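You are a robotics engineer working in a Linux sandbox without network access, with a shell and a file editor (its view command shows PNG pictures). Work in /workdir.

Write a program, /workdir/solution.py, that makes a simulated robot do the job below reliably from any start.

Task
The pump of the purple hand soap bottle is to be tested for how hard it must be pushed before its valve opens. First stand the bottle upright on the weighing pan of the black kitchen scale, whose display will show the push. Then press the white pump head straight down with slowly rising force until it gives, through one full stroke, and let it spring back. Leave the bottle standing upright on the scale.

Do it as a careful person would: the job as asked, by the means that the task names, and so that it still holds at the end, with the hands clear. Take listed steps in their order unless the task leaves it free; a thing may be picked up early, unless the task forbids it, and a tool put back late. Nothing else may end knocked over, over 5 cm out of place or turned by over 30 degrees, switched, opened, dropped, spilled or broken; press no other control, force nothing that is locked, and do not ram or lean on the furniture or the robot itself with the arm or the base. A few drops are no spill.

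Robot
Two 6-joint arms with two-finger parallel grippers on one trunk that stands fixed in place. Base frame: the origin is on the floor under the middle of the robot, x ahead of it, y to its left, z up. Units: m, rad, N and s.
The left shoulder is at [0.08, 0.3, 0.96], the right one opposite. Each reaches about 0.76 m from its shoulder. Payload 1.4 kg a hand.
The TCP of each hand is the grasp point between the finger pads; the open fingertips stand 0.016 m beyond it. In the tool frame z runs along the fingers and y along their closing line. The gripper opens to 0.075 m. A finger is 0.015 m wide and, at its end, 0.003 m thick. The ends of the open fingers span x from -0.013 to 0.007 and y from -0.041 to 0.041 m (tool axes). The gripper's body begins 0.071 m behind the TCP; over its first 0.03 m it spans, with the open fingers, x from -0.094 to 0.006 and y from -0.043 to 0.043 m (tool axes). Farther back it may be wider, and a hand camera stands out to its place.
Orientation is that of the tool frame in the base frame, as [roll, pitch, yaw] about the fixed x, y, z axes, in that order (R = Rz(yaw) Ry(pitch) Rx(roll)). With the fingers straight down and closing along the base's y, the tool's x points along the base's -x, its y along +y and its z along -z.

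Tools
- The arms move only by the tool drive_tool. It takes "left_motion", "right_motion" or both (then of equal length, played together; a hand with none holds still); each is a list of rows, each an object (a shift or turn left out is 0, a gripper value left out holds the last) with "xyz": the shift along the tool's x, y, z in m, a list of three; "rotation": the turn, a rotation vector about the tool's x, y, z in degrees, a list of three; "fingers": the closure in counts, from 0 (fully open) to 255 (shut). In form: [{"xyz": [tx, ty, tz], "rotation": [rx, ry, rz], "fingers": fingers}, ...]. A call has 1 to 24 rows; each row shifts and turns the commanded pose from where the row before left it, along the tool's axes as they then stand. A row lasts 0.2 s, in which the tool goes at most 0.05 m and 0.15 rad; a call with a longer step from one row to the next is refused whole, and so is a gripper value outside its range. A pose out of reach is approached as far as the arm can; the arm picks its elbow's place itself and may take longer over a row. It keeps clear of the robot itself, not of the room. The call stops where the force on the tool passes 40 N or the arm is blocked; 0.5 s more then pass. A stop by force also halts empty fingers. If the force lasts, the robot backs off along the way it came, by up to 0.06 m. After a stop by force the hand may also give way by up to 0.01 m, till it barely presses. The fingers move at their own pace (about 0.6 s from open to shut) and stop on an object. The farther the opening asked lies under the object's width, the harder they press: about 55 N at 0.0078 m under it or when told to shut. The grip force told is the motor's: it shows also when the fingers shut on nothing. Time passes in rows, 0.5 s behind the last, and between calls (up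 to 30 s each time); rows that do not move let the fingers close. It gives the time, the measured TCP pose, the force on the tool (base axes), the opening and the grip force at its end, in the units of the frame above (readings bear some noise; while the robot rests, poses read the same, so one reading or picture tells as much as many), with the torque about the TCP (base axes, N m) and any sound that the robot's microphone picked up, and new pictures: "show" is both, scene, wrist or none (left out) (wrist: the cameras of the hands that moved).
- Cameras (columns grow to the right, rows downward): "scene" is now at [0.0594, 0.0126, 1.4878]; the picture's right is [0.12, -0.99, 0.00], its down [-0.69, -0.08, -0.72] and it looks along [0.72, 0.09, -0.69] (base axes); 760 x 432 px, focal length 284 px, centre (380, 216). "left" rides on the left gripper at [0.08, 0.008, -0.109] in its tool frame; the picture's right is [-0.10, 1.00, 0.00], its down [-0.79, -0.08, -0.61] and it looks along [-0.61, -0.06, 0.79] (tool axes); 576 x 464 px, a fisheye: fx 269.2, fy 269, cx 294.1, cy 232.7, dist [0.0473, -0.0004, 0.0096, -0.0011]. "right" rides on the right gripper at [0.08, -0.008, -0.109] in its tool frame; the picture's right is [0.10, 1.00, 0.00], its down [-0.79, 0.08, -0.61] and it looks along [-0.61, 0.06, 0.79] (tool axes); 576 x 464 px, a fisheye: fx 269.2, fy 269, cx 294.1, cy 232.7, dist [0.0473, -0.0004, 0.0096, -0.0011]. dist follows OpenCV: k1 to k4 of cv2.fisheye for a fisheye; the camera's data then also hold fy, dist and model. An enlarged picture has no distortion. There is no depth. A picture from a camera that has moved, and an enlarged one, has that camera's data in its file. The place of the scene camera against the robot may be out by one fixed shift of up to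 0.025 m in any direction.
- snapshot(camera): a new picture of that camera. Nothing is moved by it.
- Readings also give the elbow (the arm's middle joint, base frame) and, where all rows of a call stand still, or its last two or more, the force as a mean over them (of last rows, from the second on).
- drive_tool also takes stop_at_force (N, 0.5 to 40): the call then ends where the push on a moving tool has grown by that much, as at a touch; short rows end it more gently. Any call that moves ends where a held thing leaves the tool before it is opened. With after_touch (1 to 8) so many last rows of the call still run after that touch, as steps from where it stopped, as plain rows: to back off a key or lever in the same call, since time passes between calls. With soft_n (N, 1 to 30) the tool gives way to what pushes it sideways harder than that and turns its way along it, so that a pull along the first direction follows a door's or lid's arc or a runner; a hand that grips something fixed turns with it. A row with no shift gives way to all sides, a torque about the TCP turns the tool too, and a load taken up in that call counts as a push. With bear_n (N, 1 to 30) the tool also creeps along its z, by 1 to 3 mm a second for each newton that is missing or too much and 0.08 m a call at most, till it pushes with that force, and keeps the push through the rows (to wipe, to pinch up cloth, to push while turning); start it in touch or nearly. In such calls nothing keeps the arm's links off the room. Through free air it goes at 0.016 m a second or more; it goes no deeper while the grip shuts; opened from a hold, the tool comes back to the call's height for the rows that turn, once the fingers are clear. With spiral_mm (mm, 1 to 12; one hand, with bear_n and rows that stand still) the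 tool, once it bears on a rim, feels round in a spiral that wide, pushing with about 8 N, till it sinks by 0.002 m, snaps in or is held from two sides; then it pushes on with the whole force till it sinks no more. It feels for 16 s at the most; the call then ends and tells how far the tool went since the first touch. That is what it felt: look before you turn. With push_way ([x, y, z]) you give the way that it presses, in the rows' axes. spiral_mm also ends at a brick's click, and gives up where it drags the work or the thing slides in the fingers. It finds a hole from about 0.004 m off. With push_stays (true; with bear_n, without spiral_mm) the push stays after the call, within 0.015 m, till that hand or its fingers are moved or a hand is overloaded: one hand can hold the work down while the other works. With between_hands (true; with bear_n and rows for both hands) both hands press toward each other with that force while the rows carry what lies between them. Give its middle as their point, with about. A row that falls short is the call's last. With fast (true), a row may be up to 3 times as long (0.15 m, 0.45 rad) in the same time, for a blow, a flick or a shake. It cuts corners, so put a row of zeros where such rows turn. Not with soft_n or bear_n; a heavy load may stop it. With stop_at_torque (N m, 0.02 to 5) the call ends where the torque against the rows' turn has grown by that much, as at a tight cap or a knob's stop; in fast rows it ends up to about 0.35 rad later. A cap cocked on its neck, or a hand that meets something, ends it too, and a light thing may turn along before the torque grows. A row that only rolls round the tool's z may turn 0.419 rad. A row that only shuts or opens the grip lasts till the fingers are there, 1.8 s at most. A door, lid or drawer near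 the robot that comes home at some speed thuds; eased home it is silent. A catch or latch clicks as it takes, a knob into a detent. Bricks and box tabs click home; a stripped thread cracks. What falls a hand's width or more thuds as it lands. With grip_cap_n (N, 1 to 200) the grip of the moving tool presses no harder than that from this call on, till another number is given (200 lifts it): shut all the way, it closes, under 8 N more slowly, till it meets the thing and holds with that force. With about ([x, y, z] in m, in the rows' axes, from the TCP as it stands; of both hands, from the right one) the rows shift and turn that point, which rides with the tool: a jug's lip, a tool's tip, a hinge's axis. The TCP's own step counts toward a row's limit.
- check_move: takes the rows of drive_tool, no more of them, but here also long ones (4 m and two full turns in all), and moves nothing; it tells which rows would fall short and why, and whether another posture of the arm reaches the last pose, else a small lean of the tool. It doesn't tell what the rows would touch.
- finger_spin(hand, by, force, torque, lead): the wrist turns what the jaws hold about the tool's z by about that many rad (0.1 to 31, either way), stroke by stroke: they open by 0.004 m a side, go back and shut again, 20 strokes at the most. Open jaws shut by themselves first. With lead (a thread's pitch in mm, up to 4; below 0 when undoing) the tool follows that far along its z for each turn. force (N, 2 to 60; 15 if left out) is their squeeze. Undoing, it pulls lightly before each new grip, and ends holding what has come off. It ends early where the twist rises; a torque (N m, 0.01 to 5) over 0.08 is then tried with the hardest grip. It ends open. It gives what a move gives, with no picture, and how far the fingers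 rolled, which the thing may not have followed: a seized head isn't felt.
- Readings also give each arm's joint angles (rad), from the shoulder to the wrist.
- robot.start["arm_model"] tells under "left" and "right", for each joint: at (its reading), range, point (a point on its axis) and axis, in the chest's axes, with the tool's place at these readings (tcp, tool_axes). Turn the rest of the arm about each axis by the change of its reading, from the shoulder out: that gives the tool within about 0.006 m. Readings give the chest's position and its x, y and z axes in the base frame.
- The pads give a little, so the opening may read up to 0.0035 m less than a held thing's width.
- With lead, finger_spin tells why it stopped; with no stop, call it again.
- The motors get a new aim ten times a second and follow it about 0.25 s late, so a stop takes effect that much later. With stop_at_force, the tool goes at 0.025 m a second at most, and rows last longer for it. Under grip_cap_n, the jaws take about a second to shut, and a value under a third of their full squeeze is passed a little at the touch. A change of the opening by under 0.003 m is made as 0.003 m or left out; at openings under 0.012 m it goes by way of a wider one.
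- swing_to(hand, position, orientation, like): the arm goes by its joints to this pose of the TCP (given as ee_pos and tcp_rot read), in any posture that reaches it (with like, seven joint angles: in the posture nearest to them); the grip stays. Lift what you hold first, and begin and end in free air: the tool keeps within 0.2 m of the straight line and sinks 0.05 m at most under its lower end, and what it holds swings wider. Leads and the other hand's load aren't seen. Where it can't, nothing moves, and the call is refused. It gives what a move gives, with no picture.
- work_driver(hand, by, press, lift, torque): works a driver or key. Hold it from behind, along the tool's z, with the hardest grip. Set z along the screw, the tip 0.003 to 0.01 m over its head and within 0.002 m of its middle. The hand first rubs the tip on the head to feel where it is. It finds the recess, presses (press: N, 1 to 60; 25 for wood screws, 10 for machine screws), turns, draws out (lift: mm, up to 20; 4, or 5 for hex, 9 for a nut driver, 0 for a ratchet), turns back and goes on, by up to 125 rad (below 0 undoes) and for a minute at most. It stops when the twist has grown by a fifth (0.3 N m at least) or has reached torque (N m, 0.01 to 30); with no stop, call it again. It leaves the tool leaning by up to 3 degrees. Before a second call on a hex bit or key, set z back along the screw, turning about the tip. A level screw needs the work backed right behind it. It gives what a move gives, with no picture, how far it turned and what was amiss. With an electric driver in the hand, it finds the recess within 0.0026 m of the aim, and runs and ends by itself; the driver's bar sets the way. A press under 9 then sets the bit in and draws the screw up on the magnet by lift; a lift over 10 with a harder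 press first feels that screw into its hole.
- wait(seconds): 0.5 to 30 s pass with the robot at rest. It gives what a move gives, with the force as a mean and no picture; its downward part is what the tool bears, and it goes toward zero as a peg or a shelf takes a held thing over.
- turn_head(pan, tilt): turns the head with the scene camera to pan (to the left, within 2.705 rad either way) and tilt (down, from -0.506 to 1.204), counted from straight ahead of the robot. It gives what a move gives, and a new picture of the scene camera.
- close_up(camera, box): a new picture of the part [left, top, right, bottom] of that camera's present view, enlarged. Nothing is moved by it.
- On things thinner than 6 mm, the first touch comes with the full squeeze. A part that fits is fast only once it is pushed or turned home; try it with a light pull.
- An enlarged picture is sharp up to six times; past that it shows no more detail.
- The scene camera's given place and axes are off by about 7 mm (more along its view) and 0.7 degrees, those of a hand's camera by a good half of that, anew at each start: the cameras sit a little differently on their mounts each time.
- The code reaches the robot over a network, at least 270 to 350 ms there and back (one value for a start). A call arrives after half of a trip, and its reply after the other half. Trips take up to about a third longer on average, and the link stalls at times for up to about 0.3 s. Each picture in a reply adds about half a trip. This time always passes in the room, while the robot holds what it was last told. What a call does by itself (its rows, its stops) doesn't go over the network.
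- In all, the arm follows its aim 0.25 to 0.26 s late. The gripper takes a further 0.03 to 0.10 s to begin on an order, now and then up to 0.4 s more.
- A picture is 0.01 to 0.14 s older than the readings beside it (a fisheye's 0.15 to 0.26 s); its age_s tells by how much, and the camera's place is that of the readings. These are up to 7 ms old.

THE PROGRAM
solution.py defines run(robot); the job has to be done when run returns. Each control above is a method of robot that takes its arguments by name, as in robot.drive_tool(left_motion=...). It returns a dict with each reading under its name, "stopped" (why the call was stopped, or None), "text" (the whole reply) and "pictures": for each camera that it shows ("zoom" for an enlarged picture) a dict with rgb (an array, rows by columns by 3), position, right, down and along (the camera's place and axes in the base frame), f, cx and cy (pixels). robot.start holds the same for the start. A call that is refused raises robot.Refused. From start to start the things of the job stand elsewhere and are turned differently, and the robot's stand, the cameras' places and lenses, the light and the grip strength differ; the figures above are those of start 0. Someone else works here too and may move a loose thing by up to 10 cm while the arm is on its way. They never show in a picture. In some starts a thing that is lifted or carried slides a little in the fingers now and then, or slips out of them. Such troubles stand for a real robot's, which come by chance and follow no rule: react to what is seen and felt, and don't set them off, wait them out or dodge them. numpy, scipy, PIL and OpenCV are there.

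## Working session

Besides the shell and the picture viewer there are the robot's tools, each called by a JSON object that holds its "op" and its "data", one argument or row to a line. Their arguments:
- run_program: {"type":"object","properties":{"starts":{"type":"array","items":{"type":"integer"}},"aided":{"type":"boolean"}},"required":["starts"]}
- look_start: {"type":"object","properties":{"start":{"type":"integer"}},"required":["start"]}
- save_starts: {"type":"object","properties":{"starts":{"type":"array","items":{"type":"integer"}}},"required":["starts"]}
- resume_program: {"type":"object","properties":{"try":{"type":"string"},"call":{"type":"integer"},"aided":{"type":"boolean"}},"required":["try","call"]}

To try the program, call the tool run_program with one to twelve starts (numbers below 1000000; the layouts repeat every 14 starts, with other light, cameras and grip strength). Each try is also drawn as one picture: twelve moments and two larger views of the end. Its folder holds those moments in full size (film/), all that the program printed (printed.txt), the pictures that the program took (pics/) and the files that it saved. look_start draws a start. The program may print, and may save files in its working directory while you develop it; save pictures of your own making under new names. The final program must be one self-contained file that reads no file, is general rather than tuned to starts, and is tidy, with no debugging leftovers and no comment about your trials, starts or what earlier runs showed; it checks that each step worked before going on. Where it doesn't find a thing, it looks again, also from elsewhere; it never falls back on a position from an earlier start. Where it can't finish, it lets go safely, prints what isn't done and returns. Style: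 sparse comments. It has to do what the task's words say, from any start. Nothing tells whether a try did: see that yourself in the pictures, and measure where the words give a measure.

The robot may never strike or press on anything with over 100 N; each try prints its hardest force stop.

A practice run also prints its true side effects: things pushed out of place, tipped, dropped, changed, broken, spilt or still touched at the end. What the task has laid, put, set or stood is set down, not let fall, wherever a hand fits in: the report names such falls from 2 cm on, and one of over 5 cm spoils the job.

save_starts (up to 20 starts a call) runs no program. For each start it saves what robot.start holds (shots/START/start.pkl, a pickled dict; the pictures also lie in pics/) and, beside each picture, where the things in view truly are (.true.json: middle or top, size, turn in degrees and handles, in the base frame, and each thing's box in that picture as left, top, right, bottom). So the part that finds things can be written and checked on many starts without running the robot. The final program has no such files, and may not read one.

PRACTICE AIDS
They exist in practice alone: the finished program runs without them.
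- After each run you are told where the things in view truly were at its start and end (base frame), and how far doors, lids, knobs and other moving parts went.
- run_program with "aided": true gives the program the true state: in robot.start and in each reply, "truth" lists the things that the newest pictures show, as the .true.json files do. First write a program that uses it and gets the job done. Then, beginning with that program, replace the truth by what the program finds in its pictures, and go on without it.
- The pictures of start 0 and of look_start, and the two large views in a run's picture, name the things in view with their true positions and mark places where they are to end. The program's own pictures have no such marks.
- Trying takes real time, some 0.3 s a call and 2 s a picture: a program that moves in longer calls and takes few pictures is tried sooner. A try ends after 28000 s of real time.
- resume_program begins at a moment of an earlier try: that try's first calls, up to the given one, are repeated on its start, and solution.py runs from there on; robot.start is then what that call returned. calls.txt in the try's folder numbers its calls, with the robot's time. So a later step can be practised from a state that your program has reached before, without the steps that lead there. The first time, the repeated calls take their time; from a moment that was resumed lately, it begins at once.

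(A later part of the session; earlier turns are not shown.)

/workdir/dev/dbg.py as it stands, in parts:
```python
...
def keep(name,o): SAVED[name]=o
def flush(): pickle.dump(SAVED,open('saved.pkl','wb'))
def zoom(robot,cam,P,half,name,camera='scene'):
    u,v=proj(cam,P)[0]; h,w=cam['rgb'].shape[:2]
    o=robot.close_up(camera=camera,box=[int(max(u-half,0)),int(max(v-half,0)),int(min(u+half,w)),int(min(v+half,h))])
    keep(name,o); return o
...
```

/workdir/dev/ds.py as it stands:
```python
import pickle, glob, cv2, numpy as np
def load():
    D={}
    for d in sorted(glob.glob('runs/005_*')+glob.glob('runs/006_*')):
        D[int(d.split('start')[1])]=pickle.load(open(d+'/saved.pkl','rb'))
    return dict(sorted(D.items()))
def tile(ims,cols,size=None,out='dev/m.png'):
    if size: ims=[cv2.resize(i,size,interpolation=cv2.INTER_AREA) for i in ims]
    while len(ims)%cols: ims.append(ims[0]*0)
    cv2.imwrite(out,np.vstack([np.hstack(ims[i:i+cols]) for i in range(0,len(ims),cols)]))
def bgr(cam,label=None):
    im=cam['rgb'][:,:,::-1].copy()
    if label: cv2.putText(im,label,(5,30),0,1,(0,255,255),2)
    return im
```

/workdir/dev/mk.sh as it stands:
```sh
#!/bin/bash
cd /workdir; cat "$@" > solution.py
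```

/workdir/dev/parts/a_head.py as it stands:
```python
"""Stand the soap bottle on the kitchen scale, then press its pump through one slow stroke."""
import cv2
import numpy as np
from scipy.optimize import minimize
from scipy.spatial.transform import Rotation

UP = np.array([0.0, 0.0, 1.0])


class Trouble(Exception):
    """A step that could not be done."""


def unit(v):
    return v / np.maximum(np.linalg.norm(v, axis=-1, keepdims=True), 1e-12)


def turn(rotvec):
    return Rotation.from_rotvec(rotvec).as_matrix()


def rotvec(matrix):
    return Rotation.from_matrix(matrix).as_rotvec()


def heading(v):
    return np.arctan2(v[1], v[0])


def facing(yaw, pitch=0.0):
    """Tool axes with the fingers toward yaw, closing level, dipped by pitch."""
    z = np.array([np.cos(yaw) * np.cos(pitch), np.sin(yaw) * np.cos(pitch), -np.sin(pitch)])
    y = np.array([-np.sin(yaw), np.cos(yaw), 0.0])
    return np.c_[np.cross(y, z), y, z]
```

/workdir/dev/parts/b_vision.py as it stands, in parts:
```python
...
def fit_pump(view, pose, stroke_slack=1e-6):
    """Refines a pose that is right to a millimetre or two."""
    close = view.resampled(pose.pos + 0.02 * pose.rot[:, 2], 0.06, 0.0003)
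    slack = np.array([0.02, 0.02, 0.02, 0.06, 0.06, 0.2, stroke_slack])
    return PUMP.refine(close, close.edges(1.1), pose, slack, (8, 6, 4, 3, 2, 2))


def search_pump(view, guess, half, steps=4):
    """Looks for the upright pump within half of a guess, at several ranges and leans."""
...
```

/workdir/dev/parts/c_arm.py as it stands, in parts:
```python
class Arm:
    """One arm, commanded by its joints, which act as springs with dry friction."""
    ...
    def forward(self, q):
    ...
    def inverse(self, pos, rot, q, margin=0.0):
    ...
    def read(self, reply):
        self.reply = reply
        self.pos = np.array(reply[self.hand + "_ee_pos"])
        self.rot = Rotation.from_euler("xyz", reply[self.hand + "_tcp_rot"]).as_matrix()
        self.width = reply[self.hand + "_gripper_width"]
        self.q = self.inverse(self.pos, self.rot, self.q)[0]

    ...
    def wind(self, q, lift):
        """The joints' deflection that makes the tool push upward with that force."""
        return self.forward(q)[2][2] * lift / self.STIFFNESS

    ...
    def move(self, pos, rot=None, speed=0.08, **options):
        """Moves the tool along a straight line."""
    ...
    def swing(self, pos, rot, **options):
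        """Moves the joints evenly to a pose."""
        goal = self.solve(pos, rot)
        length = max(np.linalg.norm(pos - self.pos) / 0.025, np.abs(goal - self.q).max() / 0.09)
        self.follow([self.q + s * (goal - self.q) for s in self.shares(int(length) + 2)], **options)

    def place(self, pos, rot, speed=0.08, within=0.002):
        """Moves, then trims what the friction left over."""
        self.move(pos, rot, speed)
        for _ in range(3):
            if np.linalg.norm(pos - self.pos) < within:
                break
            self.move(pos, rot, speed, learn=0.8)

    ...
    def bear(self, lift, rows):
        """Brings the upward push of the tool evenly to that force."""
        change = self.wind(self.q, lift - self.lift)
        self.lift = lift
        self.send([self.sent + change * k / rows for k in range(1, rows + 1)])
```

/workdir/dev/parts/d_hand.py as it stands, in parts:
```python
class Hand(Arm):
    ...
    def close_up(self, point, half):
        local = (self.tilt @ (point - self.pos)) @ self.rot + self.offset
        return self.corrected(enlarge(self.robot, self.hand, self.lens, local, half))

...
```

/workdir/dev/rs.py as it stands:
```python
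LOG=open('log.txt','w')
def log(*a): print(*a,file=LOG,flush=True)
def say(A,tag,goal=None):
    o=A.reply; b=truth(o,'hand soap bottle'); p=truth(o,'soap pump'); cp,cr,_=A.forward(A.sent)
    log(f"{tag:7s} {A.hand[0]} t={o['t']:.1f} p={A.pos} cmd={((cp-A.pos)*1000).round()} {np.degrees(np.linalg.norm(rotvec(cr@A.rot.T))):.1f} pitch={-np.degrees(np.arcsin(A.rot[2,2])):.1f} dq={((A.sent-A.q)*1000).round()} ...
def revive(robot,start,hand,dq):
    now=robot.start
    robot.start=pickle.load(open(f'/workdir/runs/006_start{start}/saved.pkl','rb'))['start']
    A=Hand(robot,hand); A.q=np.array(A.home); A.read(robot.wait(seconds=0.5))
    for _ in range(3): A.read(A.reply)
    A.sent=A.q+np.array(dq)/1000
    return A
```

```bash
cd /workdir && cat runs/011_start10/log.txt | cut -c1-160
```

```text
go      l t=82.1 p=[0.6128 0.2679 1.1533] cmd=[ 2. -1. -6.] 0.5 pitch=6.1 dq=[ 2. 10.  5. -7.  4. -1.] L=0.0 F=[0.4, 0.9, 1.3] | ([0.614, 0.269, 1.015], 0) -0.0
touch   l t=97.5 p=[0.4208 0.1006 0.9304] cmd=[-0.  0. -1.] 0.5 pitch=79.8 dq=[ -3.  -9.  16. -15.  -4.   0.] L=0.0 F=[3.9, -2.8, 3.1] | ([0.614, 0.269, 1.015],
[-0.     -0.3923 -0.2513  0.0008  0.0003 -0.0001]
press   l t=99.2 p=[0.4205 0.1004 0.93  ] cmd=[-2.  2. -8.] 1.4 pitch=79.4 dq=[-3. 14. 12. -2. -4. -1.] L=-3.0 F=[0.6, 0.0, 3.0] | ([0.614, 0.269, 1.015], 0) -0
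press   l t=100.9 p=[0.4205 0.1007 0.9296] cmd=[ -5.   3. -16.] 2.7 pitch=79.5 dq=[-2. 28. 20. -1. -2.  1.] L=-6.0 F=[-0.8, 0.2, 5.8] | ([0.614, 0.269, 1.015], 
press   l t=102.0 p=[0.4204 0.1007 0.9295] cmd=[ -6.   4. -18.] 3.1 pitch=79.5 dq=[-2. 33. 22. -1. -2.  1.] L=-7.0 F=[-2.5, 1.6, 5.7] | ([0.614, 0.269, 1.015], 
press   l t=103.2 p=[0.4203 0.1005 0.9295] cmd=[ -7.   5. -21.] 3.8 pitch=79.3 dq=[-3. 41. 21.  4. -2.  0.] L=-8.0 F=[3.3, -2.2, 10.8] | ([0.614, 0.269, 1.015],
press   l t=104.2 p=[0.4204 0.1007 0.9293] cmd=[ -8.   5. -23.] 4.1 pitch=79.4 dq=[-2. 44. 26.  2. -2.  1.] L=-9.0 F=[2.3, -1.3, 10.7] | ([0.614, 0.269, 1.015],
press   l t=105.3 p=[0.4202 0.1004 0.9292] cmd=[ -9.   6. -26.] 4.6 pitch=79.4 dq=[-3. 49. 29.  2. -2.  2.] L=-10.0 F=[1.5, -0.1, 11.3] | ([0.614, 0.269, 1.015]
press   l t=106.4 p=[0.4199 0.1001 0.9288] cmd=[ -9.   7. -28.] 4.9 pitch=79.6 dq=[-5. 51. 35. -0. -4.  0.] L=-11.0 F=[-6.2, 2.2, 7.1] | ([0.614, 0.269, 1.015],
press   l t=107.5 p=[0.4203 0.1008 0.9289] cmd=[-11.   6. -31.] 5.4 pitch=79.6 dq=[-2. 56. 38. -1. -2.  2.] L=-12.0 F=[-4.9, 2.1, 8.9] | ([0.614, 0.269, 1.015],
press   l t=108.6 p=[0.4203 0.1007 0.9289] cmd=[-12.   7. -33.] 5.8 pitch=79.6 dq=[-2. 61. 42. -1. -2.  2.] L=-13.0 F=[0.1, -0.5, 13.2] | ([0.614, 0.269, 1.015]
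press   l t=109.7 p=[0.4197 0.0998 0.9289] cmd=[-12.   9. -36.] 6.2 pitch=79.7 dq=[-5. 64. 48. -4. -2.  0.] L=-14.0 F=[3.1, -1.3, 15.2] | ([0.614, 0.269, 1.015]
press   l t=110.7 p=[0.4201 0.1006 0.9288] cmd=[-14.   8. -38.] 6.6 pitch=79.7 dq=[-3. 69. 50. -3. -2.  1.] L=-15.0 F=[-0.7, 0.5, 14.9] | ([0.614, 0.269, 1.015]
press   l t=112.0 p=[0.4194 0.0997 0.9286] cmd=[-14.  10. -41.] 7.2 pitch=79.6 dq=[-5. 75. 50. -1. -2.  1.] L=-16.0 F=[-4.4, 3.5, 14.0] | ([0.614, 0.269, 1.015]
press   l t=113.2 p=[0.4199 0.1002 0.9286] cmd=[-16.  10. -43.] 7.8 pitch=79.5 dq=[-4. 83. 49.  4. -3.  1.] L=-17.0 F=[2.0, -0.8, 17.6] | ([0.614, 0.269, 1.015]
press   l t=114.3 p=[0.4196 0.0997 0.9284] cmd=[-17.  11. -45.] 8.1 pitch=79.6 dq=[-6. 86. 55.  1. -4. -1.] L=-18.0 F=[-3.1, 1.8, 15.3] | ([0.614, 0.269, 1.015]
press   l t=115.4 p=[0.4198 0.1002 0.9284] cmd=[-18.  11. -48.] 8.5 pitch=79.7 dq=[-4. 89. 61. -2. -3.  1.] L=-19.0 F=[-2.7, 2.7, 17.9] | ([0.614, 0.269, 1.015]
press   l t=116.5 p=[0.42   0.1005 0.9283] cmd=[-19.  12. -50.] 8.9 pitch=79.7 dq=[-3. 93. 64. -1. -3. -0.] L=-20.0 F=[-1.9, 1.8, 16.9] | ([0.614, 0.269, 1.015]
press   l t=117.6 p=[0.4198 0.1001 0.9282] cmd=[-20.  13. -53.] 9.4 pitch=79.7 dq=[-4. 98. 67. -1. -3.  0.] L=-21.0 F=[1.7, -0.7, 21.2] | ([0.614, 0.269, 1.015]
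press   l t=118.7 p=[0.4192 0.0997 0.9279] cmd=[-21.  14. -55.] 9.9 pitch=79.7 dq=[ -6. 104.  67.   1.  -2.   1.] L=-22.0 F=[-1.0, 0.7, 22.4] | ([0.614, 0.269, 
press   l t=119.8 p=[0.4195 0.1    0.9281] cmd=[-22.  14. -57.] 10.2 pitch=79.8 dq=[ -5. 107.  75.  -3.  -3.  -0.] L=-23.0 F=[-1.6, 1.5, 21.1] | ([0.614, 0.269,
press   l t=120.9 p=[0.4195 0.1003 0.9279] cmd=[-24.  14. -60.] 10.7 pitch=79.8 dq=[ -4. 112.  76.  -2.  -3.   1.] L=-24.0 F=[-2.5, 1.1, 22.6] | ([0.614, 0.269,
```

```bash
cd /workdir && tail -4 runs/011_start10/calls.txt; cat > dev/e6.py <<'E'
def run(robot):
  try:
    A=revive(robot,10,'left',[-4,112,76,-2,-3,1]); say(A,'go'); A.lift=-24
    try:
        for L in np.arange(25,38,1.0):
            A.bear(-L,1); say(A,'press')
    except Trouble as e: log(e)
  finally: flush()
E
dev/mk.sh dev/parts/{a_head,b_vision,c_arm,d_hand}.py dev/dbg.py dev/rs.py dev/e6.py; head -3 runs/011_start10/calls.txt; wc -l runs/011_start10/calls.txt
```

```text
73 119.8 s drive_tool
74 120.9 s drive_tool
75 122.8 s drive_tool
76 126.1 s drive_tool
1 5.2 s drive_tool
2 10.5 s drive_tool
3 11.9 s turn_head
76 runs/011_start10/calls.txt
```

{"op": "resume_program", "data": {
  "try": "011_start10",
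  "call": 74,
  "aided": true
}}

```text
start 10: the program ran to its end; ended at 137 s after 14 calls; force stops 0; side effects: none; picture: runs/012_start10/film.png
truly, at the start (base frame, m): hand soap bottle middle [0.6, 0.052, 0.997], turned -90.0 degrees; kitchen scale pan top [0.618, 0.272, 0.932], turned -90.0 degrees; soap pump middle [0.603, 0.044, 1.121], slid to -0.0 (shut 0.0, open 0.013); kitchen scale tare button middle [0.514, 0.217, 0.933], slid to -0.0 (shut 0.0, open 0.002); disposal switch middle [0.318, -0.42, 0.78], turned to -6.0 degrees (shut -6.0, open 6.0); kitchen scale middle [0.6, 0.272, 0.923], turned -90.0 degrees; soap pump collar middle [0.6, 0.052, 1.009], turned -90.0 degrees
truly, at the end (base frame, m): hand soap bottle middle [0.614, 0.269, 1.015], turned -69.0 degrees; soap pump middle [0.619, 0.263, 1.139], slid to -0.0 (shut 0.0, open 0.013); kitchen scale tare button middle [0.514, 0.217, 0.933], slid to -0.0 (shut 0.0, open 0.002); kitchen scale middle [0.6, 0.272, 0.923], turned -90.0 degrees; soap pump collar middle [0.614, 0.269, 1.027], turned -69.0 degrees; disposal switch middle [0.318, -0.42, 0.78], turned to -6.0 degrees (shut -6.0, open 6.0); spray button middle [0.664, -0.633, 1.156], slid to -0.0 (shut 0.0, open 0.003)
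truly, parts that move: soap pump slides from 0 (shut) to 13 (open) mm: -0 at the start, -0 to -0 on the way, -0 at the end; kitchen scale tare button slides from 0 (shut) to 2 (open) mm: -0 at the start, -0 to -0 on the way, -0 at the end; disposal switch turns from -6 (shut) to 6 (open) degrees: -6 at the start, -6 to -6 on the way, -6 at the end; spray button slides from 0 (shut) to 3 (open) mm: -0 at the start, -0 to -0 on the way, -0 at the end
```

```bash
cd /workdir && cat runs/012_start10/log.txt | cut -c1-160
```

```text
go      l t=122.5 p=[0.4197 0.1006 0.9275] cmd=[-24.  14. -60.] 10.7 pitch=79.8 dq=[ -4. 112.  76.  -2.  -3.   1.] L=0.0 F=[-1.0, 1.2, 22.0] | ([0.614, 0.269, 1
press   l t=123.6 p=[0.4195 0.1012 0.9273] cmd=[-25.  14. -62.] 11.1 pitch=79.8 dq=[ -3. 119.  75.  -0.  -3.   0.] L=-25.0 F=[-0.4, 0.8, 22.8] | ([0.614, 0.269,
press   l t=124.7 p=[0.4184 0.1012 0.926 ] cmd=[-25.  15. -63.] 11.3 pitch=80.1 dq=[ -5. 122.  76.  -1.  -4.   0.] L=-26.0 F=[0.1, -1.1, 24.2] | ([0.614, 0.269,
press   l t=125.8 p=[0.418  0.1006 0.926 ] cmd=[-26.  16. -65.] 11.7 pitch=80.1 dq=[ -6. 127.  78.  -1.  -3.   1.] L=-27.0 F=[-0.1, -0.6, 24.6] | ([0.614, 0.269
press   l t=126.9 p=[0.4184 0.1014 0.9255] cmd=[-27.  16. -67.] 12.1 pitch=80.2 dq=[ -4. 130.  83.  -2.  -4.  -1.] L=-28.0 F=[0.9, -0.1, 25.8] | ([0.614, 0.269,
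press   l t=128.0 p=[0.4181 0.1016 0.9227] cmd=[-28.  17. -67.] 12.0 pitch=80.7 dq=[ -4. 126.  88.  -5.  -4.   1.] L=-29.0 F=[-2.8, 0.3, 26.1] | ([0.614, 0.269,
press   l t=129.1 p=[0.418  0.1014 0.922 ] cmd=[-29.  18. -68.] 12.3 pitch=80.8 dq=[ -4. 129.  92.  -6.  -3.   1.] L=-30.0 F=[-2.3, 1.5, 25.7] | ([0.614, 0.269,
press   l t=130.3 p=[0.4183 0.1018 0.9219] cmd=[-31.  18. -70.] 12.9 pitch=80.7 dq=[ -3. 137.  90.  -2.  -3.   2.] L=-31.0 F=[0.5, -0.4, 28.2] | ([0.614, 0.269,
press   l t=131.4 p=[0.4182 0.102  0.9218] cmd=[-32.  18. -73.] 13.2 pitch=80.8 dq=[ -3. 140.  95.  -5.  -3.   0.] L=-32.0 F=[-0.4, 0.9, 29.3] | ([0.614, 0.269,
press   l t=132.5 p=[0.418  0.1017 0.9217] cmd=[-33.  19. -75.] 13.4 pitch=81.0 dq=[ -4. 141. 104. -11.  -4.  -1.] L=-33.0 F=[-0.7, 1.1, 30.1] | ([0.614, 0.269,
press   l t=133.6 p=[0.4181 0.102  0.9216] cmd=[-34.  20. -77.] 14.0 pitch=80.9 dq=[ -3. 148. 103.  -8.  -4.  -0.] L=-34.0 F=[1.6, -1.4, 30.5] | ([0.614, 0.269,
press   l t=134.6 p=[0.4179 0.1019 0.9215] cmd=[-35.  20. -79.] 14.4 pitch=80.9 dq=[ -4. 153. 105.  -8.  -5.  -1.] L=-35.0 F=[-2.5, 1.4, 30.5] | ([0.614, 0.269,
press   l t=135.7 p=[0.418  0.102  0.9214] cmd=[-37.  21. -81.] 14.8 pitch=80.9 dq=[ -3. 158. 108.  -8.  -4.  -0.] L=-36.0 F=[1.3, -0.3, 33.6] | ([0.614, 0.269,
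press   l t=136.8 p=[0.418  0.1024 0.9213] cmd=[-38.  21. -84.] 15.3 pitch=80.8 dq=[ -2. 166. 106.  -5.  -2.   1.] L=-37.0 F=[-4.6, 1.8, 30.4] | ([0.614, 0.269,
```

```bash
cd /workdir && cat > dev/e6.py <<'E'
def rows_for(A,qs,begin):
    pos,rot,_=A.forward(begin); rows=[]
    for q in qs:
        p,r,_=A.forward(q); rows.append({"xyz":(rot.T@(p-pos)).tolist(),"rotation":np.degrees(rotvec(rot.T@r)).tolist()}); pos,rot=p,r
    return rows
def run(robot):
  try:
    A=revive(robot,10,'left',[2,10,5,-7,4,-1]); say(A,'go'); home=A.pos.copy(),A.rot.copy()
    def call(tag,rows,**k):
        A.read(robot.drive_tool(left_motion=rows,show='both',**k)); log(tag,A.reply['stopped'],[ (k,v) for k,v in A.reply.items() if k.startswith('left') and ('mean' in k or 'press' in k) or 'sound' in k],A.reply['pictures']['left']['age_s']); say(A,tag); keep(tag,A.reply)
    def back():
        A.lift=0
        A.read(robot.drive_tool(left_motion=[{"xyz":(A.rot.T@UP*0.01).tolist()}]*3)); A.sent=A.q+np.array([0,-5,5,-5,0,0])/1000
        A.place(*home); say(A,'back')
    for F in (10,13,16,19):
        q0=A.sent.copy(); w=A.wind(A.q,-F)
        call(f'hold{F}',rows_for(A,[q0+w*k/16 for k in range(1,17)],q0)+[{}]*6); back()
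  finally: flush()
E
dev/mk.sh dev/parts/{a_head,b_vision,c_arm,d_hand}.py dev/dbg.py dev/rs.py dev/e6.py
```

```text
(no output)
```

{"op": "resume_program", "data": {
  "try": "007_start10",
  "call": 47,
  "aided": true
}}

```text
start 10: the program ran to its end; ended at 125 s after 18 calls; force stops 0; side effects: spilled 6 ml or g; something was spilt; picture: runs/013_start10/film.png
truly, at the start (base frame, m): hand soap bottle middle [0.6, 0.052, 0.997], turned -90.0 degrees; kitchen scale pan top [0.618, 0.272, 0.932], turned -90.0 degrees; soap pump middle [0.603, 0.044, 1.121], slid to -0.0 (shut 0.0, open 0.013); kitchen scale tare button middle [0.514, 0.217, 0.933], slid to -0.0 (shut 0.0, open 0.002); disposal switch middle [0.318, -0.42, 0.78], turned to -6.0 degrees (shut -6.0, open 6.0); kitchen scale middle [0.6, 0.272, 0.923], turned -90.0 degrees; soap pump collar middle [0.6, 0.052, 1.009], turned -90.0 degrees
truly, at the end (base frame, m): hand soap bottle middle [0.614, 0.269, 1.015], turned -69.0 degrees; kitchen scale pan top [0.618, 0.272, 0.932], turned -90.0 degrees; soap pump middle [0.619, 0.263, 1.139], slid to -0.0 (shut 0.0, open 0.013); soap pump collar middle [0.614, 0.269, 1.027], turned -69.0 degrees; kitchen scale middle [0.6, 0.272, 0.923], turned -90.0 degrees; kitchen scale tare button middle [0.514, 0.217, 0.933], slid to -0.0 (shut 0.0, open 0.002); disposal switch middle [0.318, -0.42, 0.78], turned to -6.0 degrees (shut -6.0, open 6.0); spray button middle [0.664, -0.633, 1.156], slid to -0.0 (shut 0.0, open 0.003)
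truly, parts that move: soap pump slides from 0 (shut) to 13 (open) mm: -0 at the start, -0 to 2.5 on the way, -0 at the end; kitchen scale tare button slides from 0 (shut) to 2 (open) mm: -0 at the start, -0 to -0 on the way, -0 at the end; disposal switch turns from -6 (shut) to 6 (open) degrees: -6 at the start, -6 to -6 on the way, -6 at the end; spray button slides from 0 (shut) to 3 (open) mm: -0 at the start, -0 to -0 on the way, -0 at the end
```

```bash
cd /workdir && cat runs/013_start10/log.txt | cut -c1-220; python3 - <<'E'
import sys; sys.path.insert(0,'dev')
from ds import *
d=pickle.load(open('runs/013_start10/saved.pkl','rb'))
tile([cv2.resize(bgr(o['pictures']['left'])[::-1,::-1][200:440,170:410],None,fx=2,fy=2,interpolation=cv2.INTER_CUBIC) for k,o in d.items()],4)
E
```

```text
go      l t=82.1 p=[0.6128 0.2679 1.1533] cmd=[ 2. -1. -6.] 0.5 pitch=6.1 dq=[ 2. 10.  5. -7.  4. -1.] L=0.0 F=[0.4, 0.9, 1.3] | ([0.614, 0.269, 1.015], 0) -0.0
hold10 stopped in row 22 (left hand): the arm was blocked (hand on something outside); the commanded pose is now the measured one [('left_mean force', [-0.4, 0.77, 8.36])] 0.196
hold10  l t=87.9 p=[0.6159 0.2666 1.1473] cmd=[-1.  1. -0.] 0.5 pitch=6.1 dq=[-0. -2. -4. 15.  4.  0.] L=0.0 F=[-0.1, -0.7, 0.3] | ([0.614, 0.269, 1.015], 0) 0.001
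back    l t=95.1 p=[0.6131 0.2685 1.152 ] cmd=[-5.  2. 10.] 1.6 pitch=6.1 dq=[ -3. -27.  19. -20.  -1.   0.] L=0.0 F=[3.6, 0.8, 1.8] | ([0.614, 0.269, 1.015], 0) -0.0
hold13 stopped in row 22 (left hand): the arm was blocked (hand on something outside); the commanded pose is now the measured one [('left_mean force', [-0.73, -0.36, 9.61])] 0.187
hold13  l t=100.8 p=[0.611  0.2682 1.1473] cmd=[-3.  2. 14.] 2.0 pitch=6.5 dq=[ -3. -21.  -1. -14.  -0.  -1.] L=0.0 F=[-1.9, 0.0, 0.5] | ([0.614, 0.269, 1.015], 0) 0.0009
back    l t=104.0 p=[0.6123 0.2685 1.1519] cmd=[-5. -1.  9.] 1.7 pitch=6.4 dq=[  3. -26.  20. -24.   4.   2.] L=0.0 F=[5.9, -0.4, 3.2] | ([0.614, 0.269, 1.015], 0) -0.0
hold16 stopped in row 22 (left hand): the arm was blocked (hand on something outside); the commanded pose is now the measured one [('left_mean force', [0.72, 0.27, 12.99])] 0.179
hold16  l t=109.8 p=[0.61   0.2678 1.1463] cmd=[-2.  0. 15.] 1.5 pitch=6.2 dq=[  1. -16. -15.   6.   3.  -1.] L=0.0 F=[-2.3, 0.3, 0.2] | ([0.614, 0.269, 1.015], 0) 0.0014
back    l t=115.6 p=[0.613  0.2672 1.1516] cmd=[-2.  0. -4.] 0.3 pitch=6.2 dq=[  1.  -8.  26. -19.   6.  -2.] L=0.0 F=[1.9, -0.3, 2.8] | ([0.614, 0.269, 1.015], 0) -0.0
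hold19 stopped in row 22 (left hand): the arm was blocked (hand on something outside); the commanded pose is now the measured one [('left_mean force', [1.43, -0.05, 17.05])] 0.172
hold19  l t=121.4 p=[0.6133 0.2684 1.1451] cmd=[-2. -1.  3.] 0.5 pitch=5.7 dq=[  2.  -7. -10.  26.   1.   2.] L=0.0 F=[-4.1, -0.3, -0.2] | ([0.614, 0.269, 1.015], 0) 0.0025
back    l t=124.5 p=[0.6122 0.2671 1.1527] cmd=[-5.  0.  7.] 1.5 pitch=6.3 dq=[ -0. -25.  26. -27.  -0.   1.] L=0.0 F=[5.8, -1.0, 3.4] | ([0.614, 0.269, 1.015], 0) -0.0
```

View /workdir/dev/m.png

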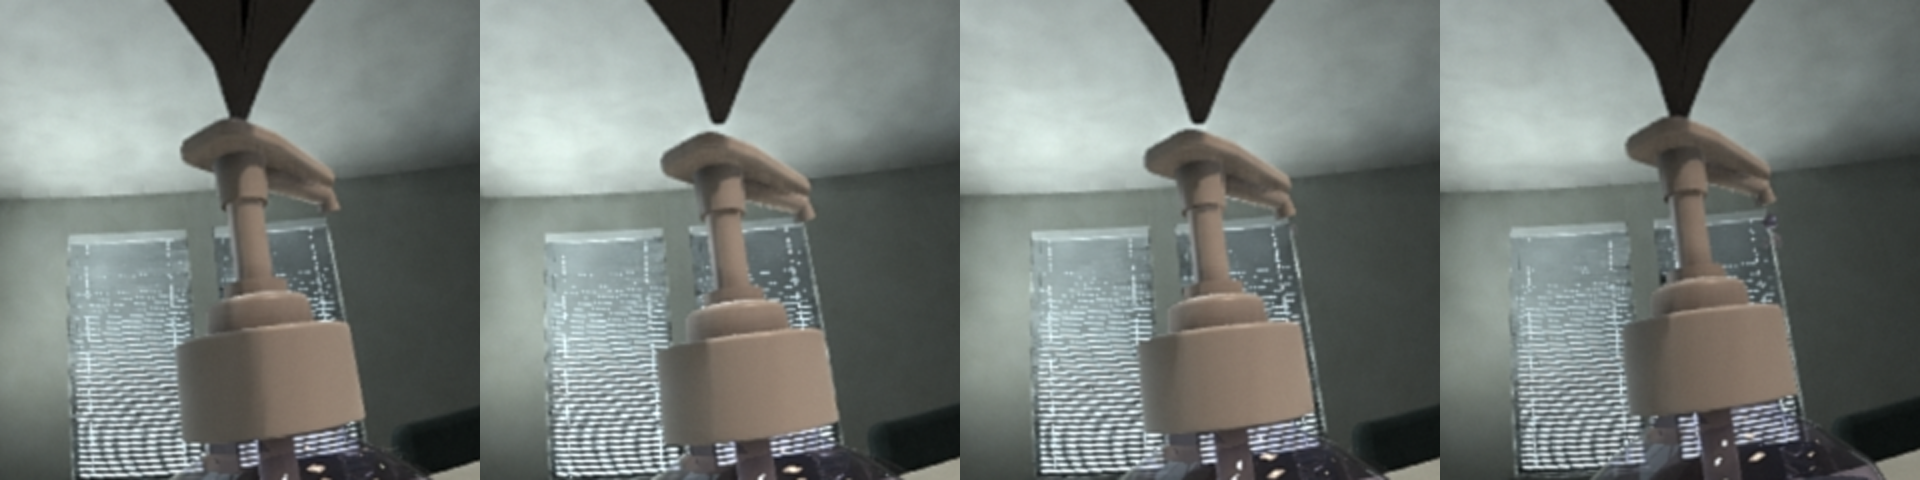

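```bash
cd /workdir && cat > dev/k1.py <<'E'
exec(open('dev/parts/a_head.py').read()); exec(open('dev/parts/c_arm.py').read())
import pickle
np.set_printoptions(precision=3,suppress=True,linewidth=200)
class R: start=pickle.load(open('/workdir/runs/006_start10/saved.pkl','rb'))['start']
A=Arm(R,'left'); print(A.points,A.axes,A.home_tcp,A.home)
q0=np.array([0.0593,0.1799,1.6191,-0.1211,1.5716,-0.0108])
for span in (0.45,0.5,0.555,0.6,0.63,0.66,0.69):
    P=np.array([0.06+span,0.3,1.145]); out=[]
    for pitch in (0.1,0.3,0.5,0.8):
      for yaw in np.radians(np.arange(0,95,5)):
        q,miss=A.inverse(P,facing(yaw,pitch),q0,0.02)
        if miss<1e-3:
            J=A.forward(q)[2][2]; out.append((np.abs(J/A.STIFFNESS).max()*1000,(J*J/A.STIFFNESS).sum()*1000,pitch,np.degrees(yaw),*(J/A.STIFFNESS*1000)))
    out.sort(); print(span,np.array(out[0])); print('   ',np.array([o for o in out if o[2]==0.1][0]))
E
python3 dev/k1.py
```

```text
[[0.06  0.3   0.919]
 [0.08  0.3   0.96 ]
 [0.102 0.3   1.223]
 [0.349 0.302 1.273]
 [0.389 0.302 1.2  ]
 [0.349 0.302 1.164]] [[ 0.     0.    -1.   ]
 [-0.005  1.     0.   ]
 [-0.005  1.     0.   ]
 [-0.005  1.     0.   ]
 [ 1.     0.005 -0.001]
 [ 0.001  0.001  1.   ]] [0.305 0.301 1.033] [-0.005  0.083  1.527  1.532  1.57  -0.004]
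0.45 [ 8.883  4.945  0.1   60.    -0.    -5.012 -4.245 -8.883  8.394 -0.004]
    [ 8.883  4.945  0.1   60.    -0.    -5.012 -4.245 -8.883  8.394 -0.004]
0.5 [ 9.853  5.564  0.1   60.    -0.    -5.68  -4.351 -9.853  7.054 -0.004]
    [ 9.853  5.564  0.1   60.    -0.    -5.68  -4.351 -9.853  7.054 -0.004]
0.555 [ 9.101  5.942  0.1   65.    -0.    -6.395 -3.771 -8.397  9.101 -0.004]
    [ 9.101  5.942  0.1   65.    -0.    -6.395 -3.771 -8.397  9.101 -0.004]
0.6 [ 12.73    7.366   0.1    55.     -0.     -7.008  -4.53  -12.73    4.174  -0.004]
    [ 12.73    7.366   0.1    55.     -0.     -7.008  -4.53  -12.73    4.174  -0.004]
0.63 [ 15.94    9.003   0.1    45.     -0.     -7.44   -4.965 -15.94    2.49   -0.004]
    [ 15.94    9.003   0.1    45.     -0.     -7.44   -4.965 -15.94    2.49   -0.004]
0.66 [ 18.731  10.717   0.1    35.     -0.     -7.876  -5.267 -18.731   1.597  -0.004]
    [ 18.731  10.717   0.1    35.     -0.     -7.876  -5.267 -18.731   1.597  -0.004]
0.69 [ 21.852  12.835   0.1    20.     -0.     -8.33   -5.593 -21.852   0.778  -0.004]
    [ 21.852  12.835   0.1    20.     -0.     -8.33   -5.593 -21.852   0.778  -0.004]
```

```bash
cd /workdir && cat > dev/e6.py <<'E'
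def run(robot):
  try:
    A=revive(robot,10,'left',[2,10,5,-7,4,-1]); say(A,'go'); A.offset=np.array([0.0016,-0.0032,-0.0026])
    cam=robot.snapshot(camera='scene')['pictures']['scene']; pan=np.array([0.618,0.272,0.932])
    g=np.array([0.6215,0.268,1.0865])
    A.move(A.pos+0.03*UP); A.move(A.pos-0.04*A.rot[:,2])
    R=facing(np.radians(-66),0.1); z=facing(np.radians(-66))[:,2]
    A.swing(g-0.05*z+0.09*UP,R)
    for back,dz in ((0.05,0.085),(0.008,0.075),(0.008,0.066)):
        A.place(g-back*z+dz*UP,R)
        v=A.close_up(g+0.025*UP,0.07); p=search_pump(v,g,0.03,3); g=p.pos; log('look',p.pos,round(p.score,2),p.rot[:,2]); say(A,'pre',g)
    log(A.q,A.forward(A.q)[2][2])
    try:
      for L in range(2,24,1):
        A.bear(-L,3); say(A,'press',g)
        v=A.close_up(g+0.025*UP,0.06); p=fit_pump(v,p,0.01); log('   see',((p.pos-g)*1000).round(1),round(p.score,2),p.rot[:,2],round(p.stroke*1000,1))
        zoom(robot,cam,pan-[0.09,0,0],30,f's{L}')
    except Trouble as e: log(e)
  finally: flush()
E
dev/mk.sh dev/parts/{a_head,b_vision,c_arm,d_hand}.py dev/dbg.py dev/rs.py dev/e6.py
```

```text
(no output)
```

{"op": "resume_program", "data": {
  "try": "007_start10",
  "call": 47,
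  "aided": true
}}

```text
start 10: the program crashed; ended at 86 s after 4 calls; force stops 0; side effects: none; picture: runs/014_start10/film.png
truly, at the start (base frame, m): hand soap bottle middle [0.6, 0.052, 0.997], turned -90.0 degrees; kitchen scale pan top [0.618, 0.272, 0.932], turned -90.0 degrees; soap pump middle [0.603, 0.044, 1.121], slid to -0.0 (shut 0.0, open 0.013); kitchen scale tare button middle [0.514, 0.217, 0.933], slid to -0.0 (shut 0.0, open 0.002); disposal switch middle [0.318, -0.42, 0.78], turned to -6.0 degrees (shut -6.0, open 6.0); kitchen scale middle [0.6, 0.272, 0.923], turned -90.0 degrees; soap pump collar middle [0.6, 0.052, 1.009], turned -90.0 degrees
truly, at the end (base frame, m): hand soap bottle middle [0.614, 0.269, 1.015], turned -69.0 degrees; kitchen scale pan top [0.618, 0.272, 0.932], turned -90.0 degrees; soap pump middle [0.619, 0.263, 1.139], slid to -0.0 (shut 0.0, open 0.013); soap pump collar middle [0.614, 0.269, 1.027], turned -69.0 degrees; kitchen scale middle [0.6, 0.272, 0.923], turned -90.0 degrees; kitchen scale tare button middle [0.514, 0.217, 0.933], slid to -0.0 (shut 0.0, open 0.002); disposal switch middle [0.318, -0.42, 0.78], turned to -6.0 degrees (shut -6.0, open 6.0); spray button middle [0.664, -0.633, 1.156], slid to -0.0 (shut 0.0, open 0.003)
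truly, parts that move: soap pump slides from 0 (shut) to 13 (open) mm: -0 at the start, -0 to -0 on the way, -0 at the end; kitchen scale tare button slides from 0 (shut) to 2 (open) mm: -0 at the start, -0 to -0 on the way, -0 at the end; disposal switch turns from -6 (shut) to 6 (open) degrees: -6 at the start, -6 to -6 on the way, -6 at the end; spray button slides from 0 (shut) to 3 (open) mm: -0 at the start, -0 to -0 on the way, -0 at the end
Traceback (most recent call last):
  File "solution.py", line 512, in run
    A.swing(g-0.05*z+0.09*UP,R)
    ~~~~~~~^^^^^^^^^^^^^^^^^^^^
  File "solution.py", line 393, in swing
    goal = self.solve(pos, rot)
  File "solution.py", line 318, in solve
    raise Trouble(f"the {self.hand} arm does not reach {np.round(pos, 3)}")
<run_path>.Trouble: the left arm does not reach [0.601 0.314 1.176]
```

```bash
cd /workdir && cat runs/014_start10/log.txt | cut -c1-220; python3 - <<'E'
import sys; sys.path.insert(0,'dev')
from ds import *
d=pickle.load(open('runs/014_start10/saved.pkl','rb'))
tile([bgr(o['pictures']['zoom'],k) for k,o in d.items()],7,size=(240,240))
E
```

```text
go      l t=82.1 p=[0.6128 0.2679 1.1533] cmd=[ 2. -1. -6.] 0.5 pitch=6.1 dq=[ 2. 10.  5. -7.  4. -1.] L=0.0 F=[0.4, 0.9, 1.3] | ([0.614, 0.269, 1.015], 0) -0.0Traceback (most recent call last):
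  File "<stdin>", line 4, in <module>
  File "/workdir/dev/ds.py", line 10, in tile
    cv2.imwrite(out,np.vstack([np.hstack(ims[i:i+cols]) for i in range(0,len(ims),cols)]))
                    ~~~~~~~~~^^^^^^^^^^^^^^^^^^^^^^^^^^^^^^^^^^^^^^^^^^^^^^^^^^^^^^^^^^^^
    return _nx.concatenate(arrs, 0, dtype=dtype, casting=casting)
           ~~~~~~~~~~~~~~~^^^^^^^^^^^^^^^^^^^^^^^^^^^^^^^^^^^^^^^
ValueError: need at least one array to concatenate
```

View /workdir/dev/m.png

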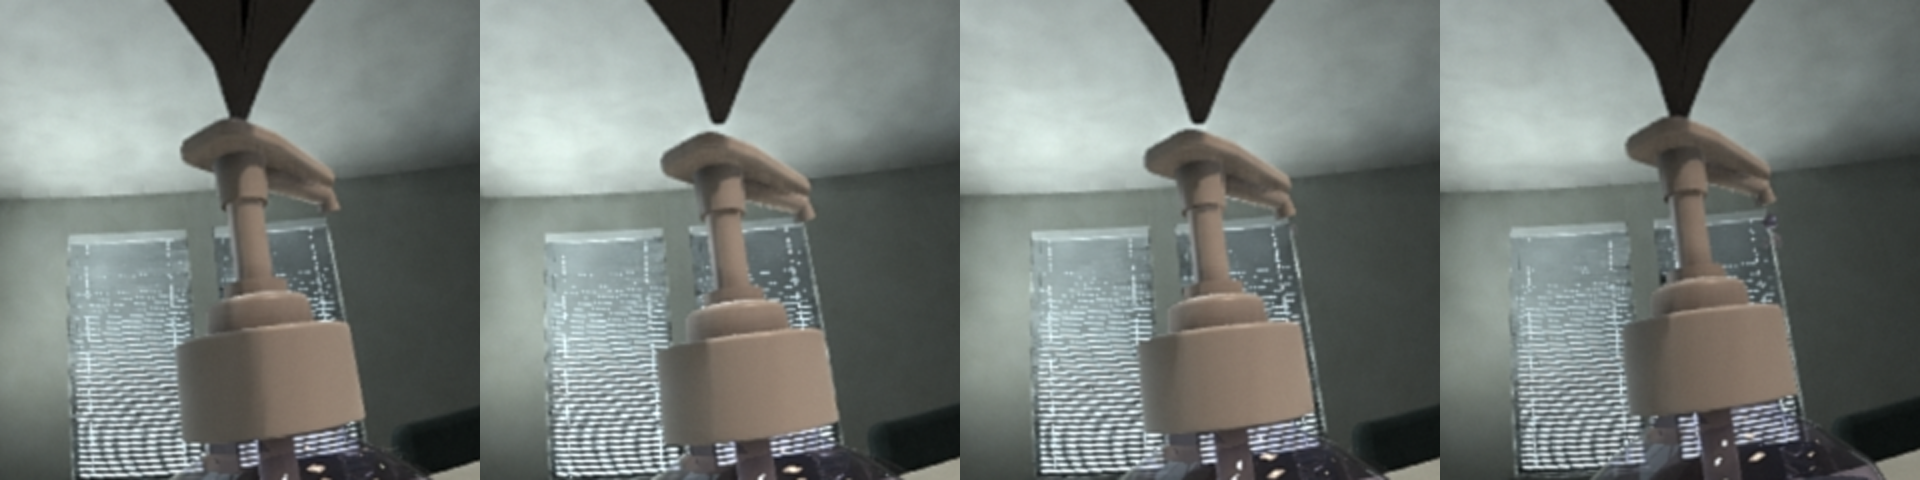

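```bash
cd /workdir && cat >> dev/k1.py <<'E'
g=np.array([0.6215,0.268,1.0865])
for yaw in (-50,-55,-58,-62):
  for pitch in (0.0,0.05,0.1):
    R=facing(np.radians(yaw),pitch); z=facing(np.radians(yaw))[:,2]
    print(yaw,pitch,[round(A.inverse(g-b*z+d*UP,R,q0,0.01)[1],4) for b,d in ((0.04,0.085),(0.008,0.066))],(lambda q:(q,A.forward(q)[2][2]/A.STIFFNESS*1000))(A.inverse(g-0.008*z+0.06*UP,R,q0,0.01)[0]))
E
python3 dev/k1.py | tail -12; sed -i 's/radians(-66)/radians(-58)/g; s/g-0.05\*z+0.09\*UP/g-0.04*z+0.085*UP/; s/(0.05,0.085)/(0.04,0.085)/; s/),0.1); z=/),0.05); z=/' dev/e6.py; dev/mk.sh dev/parts/{a_head,b_vision,c_arm,d_hand}.py dev/dbg.py dev/rs.py dev/e6.py
```

```text
-50 0.0 [np.float64(0.0), np.float64(0.0)] (array([-0.222,  0.449,  1.391, -0.269,  0.476,  0.   ]), array([ -0.   ,  -6.462,  -5.03 , -15.02 ,   0.   ,  -0.004]))
-50 0.05 [np.float64(0.0), np.float64(0.0)] (array([-0.217,  0.456,  1.317, -0.094,  0.483, -0.095]), array([ -0.   ,  -6.471,  -5.018, -14.934,  -1.564,  -0.004]))
-50 0.1 [np.float64(0.0), np.float64(0.0)] (array([-0.212,  0.472,  1.231,  0.08 ,  0.495, -0.187]), array([ -0.   ,  -6.481,  -4.98 , -14.759,  -2.991,  -0.004]))
-55 0.0 [np.float64(0.0), np.float64(0.0)] (array([-0.235,  0.508,  1.304, -0.241,  0.375,  0.   ]), array([ -0.   ,  -6.445,  -4.84 , -13.495,   0.   ,  -0.004]))
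-55 0.05 [np.float64(0.0), np.float64(0.0)] (array([-0.231,  0.518,  1.217, -0.03 ,  0.383, -0.124]), array([ -0.   ,  -6.454,  -4.821, -13.412,  -2.034,  -0.004]))
-55 0.1 [np.float64(0.0), np.float64(0.0)] (array([-0.225,  0.541,  1.113,  0.178,  0.398, -0.241]), array([ -0.   ,  -6.464,  -4.765, -13.206,  -3.847,  -0.004]))
-58 0.0 [np.float64(0.0), np.float64(0.0)] (array([-0.242,  0.546,  1.246, -0.221,  0.317,  0.   ]), array([ -0.   ,  -6.437,  -4.725, -12.575,  -0.   ,  -0.004]))
-58 0.05 [np.float64(0.0), np.float64(0.0)] (array([-0.237,  0.559,  1.147,  0.022,  0.325, -0.149]), array([ -0.   ,  -6.446,  -4.696, -12.482,  -2.434,  -0.004]))
-58 0.1 [np.float64(0.0), np.float64(0.0)] (array([-0.232,  0.59 ,  1.023,  0.26 ,  0.341, -0.286]), array([ -0.   ,  -6.457,  -4.621, -12.231,  -4.551,  -0.004]))
-62 0.0 [np.float64(0.0), np.float64(0.0)] (array([-0.249,  0.599,  1.162, -0.191,  0.24 ,  0.   ]), array([ -0.   ,  -6.43 ,  -4.568, -11.349,   0.   ,  -0.004]))
-62 0.05 [np.float64(0.0), np.float64(0.0)] (array([-0.244,  0.622,  1.033,  0.119,  0.25 , -0.197]), array([ -0.   ,  -6.44 ,  -4.517, -11.214,  -3.217,  -0.004]))
-62 0.1 [np.float64(0.0), np.float64(0.0)] (array([-0.239,  0.674,  0.863,  0.419,  0.269, -0.372]), array([ -0.   ,  -6.451,  -4.391, -10.843,  -5.863,  -0.004]))
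```

{"op": "resume_program", "data": {
  "try": "007_start10",
  "call": 47,
  "aided": true
}}

```text
start 10: the program ran to its end; ended at 161 s after 80 calls; force stops 0; side effects: soap pump is still touched; picture: runs/015_start10/film.png
truly, at the start (base frame, m): hand soap bottle middle [0.6, 0.052, 0.997], turned -90.0 degrees; kitchen scale pan top [0.618, 0.272, 0.932], turned -90.0 degrees; soap pump middle [0.603, 0.044, 1.121], slid to -0.0 (shut 0.0, open 0.013); kitchen scale tare button middle [0.514, 0.217, 0.933], slid to -0.0 (shut 0.0, open 0.002); disposal switch middle [0.318, -0.42, 0.78], turned to -6.0 degrees (shut -6.0, open 6.0); kitchen scale middle [0.6, 0.272, 0.923], turned -90.0 degrees; soap pump collar middle [0.6, 0.052, 1.009], turned -90.0 degrees
truly, at the end (base frame, m): hand soap bottle middle [0.614, 0.269, 1.015], turned -69.0 degrees; kitchen scale pan top [0.618, 0.272, 0.932], turned -90.0 degrees; soap pump middle [0.62, 0.263, 1.125], slid to 0.013 (shut 0.0, open 0.013); soap pump collar middle [0.614, 0.269, 1.027], turned -69.0 degrees; kitchen scale middle [0.6, 0.272, 0.923], turned -90.0 degrees; kitchen scale tare button middle [0.514, 0.217, 0.933], slid to -0.0 (shut 0.0, open 0.002); disposal switch middle [0.318, -0.42, 0.78], turned to -6.0 degrees (shut -6.0, open 6.0); spray button middle [0.664, -0.633, 1.156], slid to -0.0 (shut 0.0, open 0.003)
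truly, parts that move: soap pump slides from 0 (shut) to 13 (open) mm: -0 at the start, -0 to 13 on the way, 13 at the end; kitchen scale tare button slides from 0 (shut) to 2 (open) mm: -0 at the start, -0 to -0 on the way, -0 at the end; disposal switch turns from -6 (shut) to 6 (open) degrees: -6 at the start, -6 to -6 on the way, -6 at the end; spray button slides from 0 (shut) to 3 (open) mm: -0 at the start, -0 to -0 on the way, -0 at the end
```

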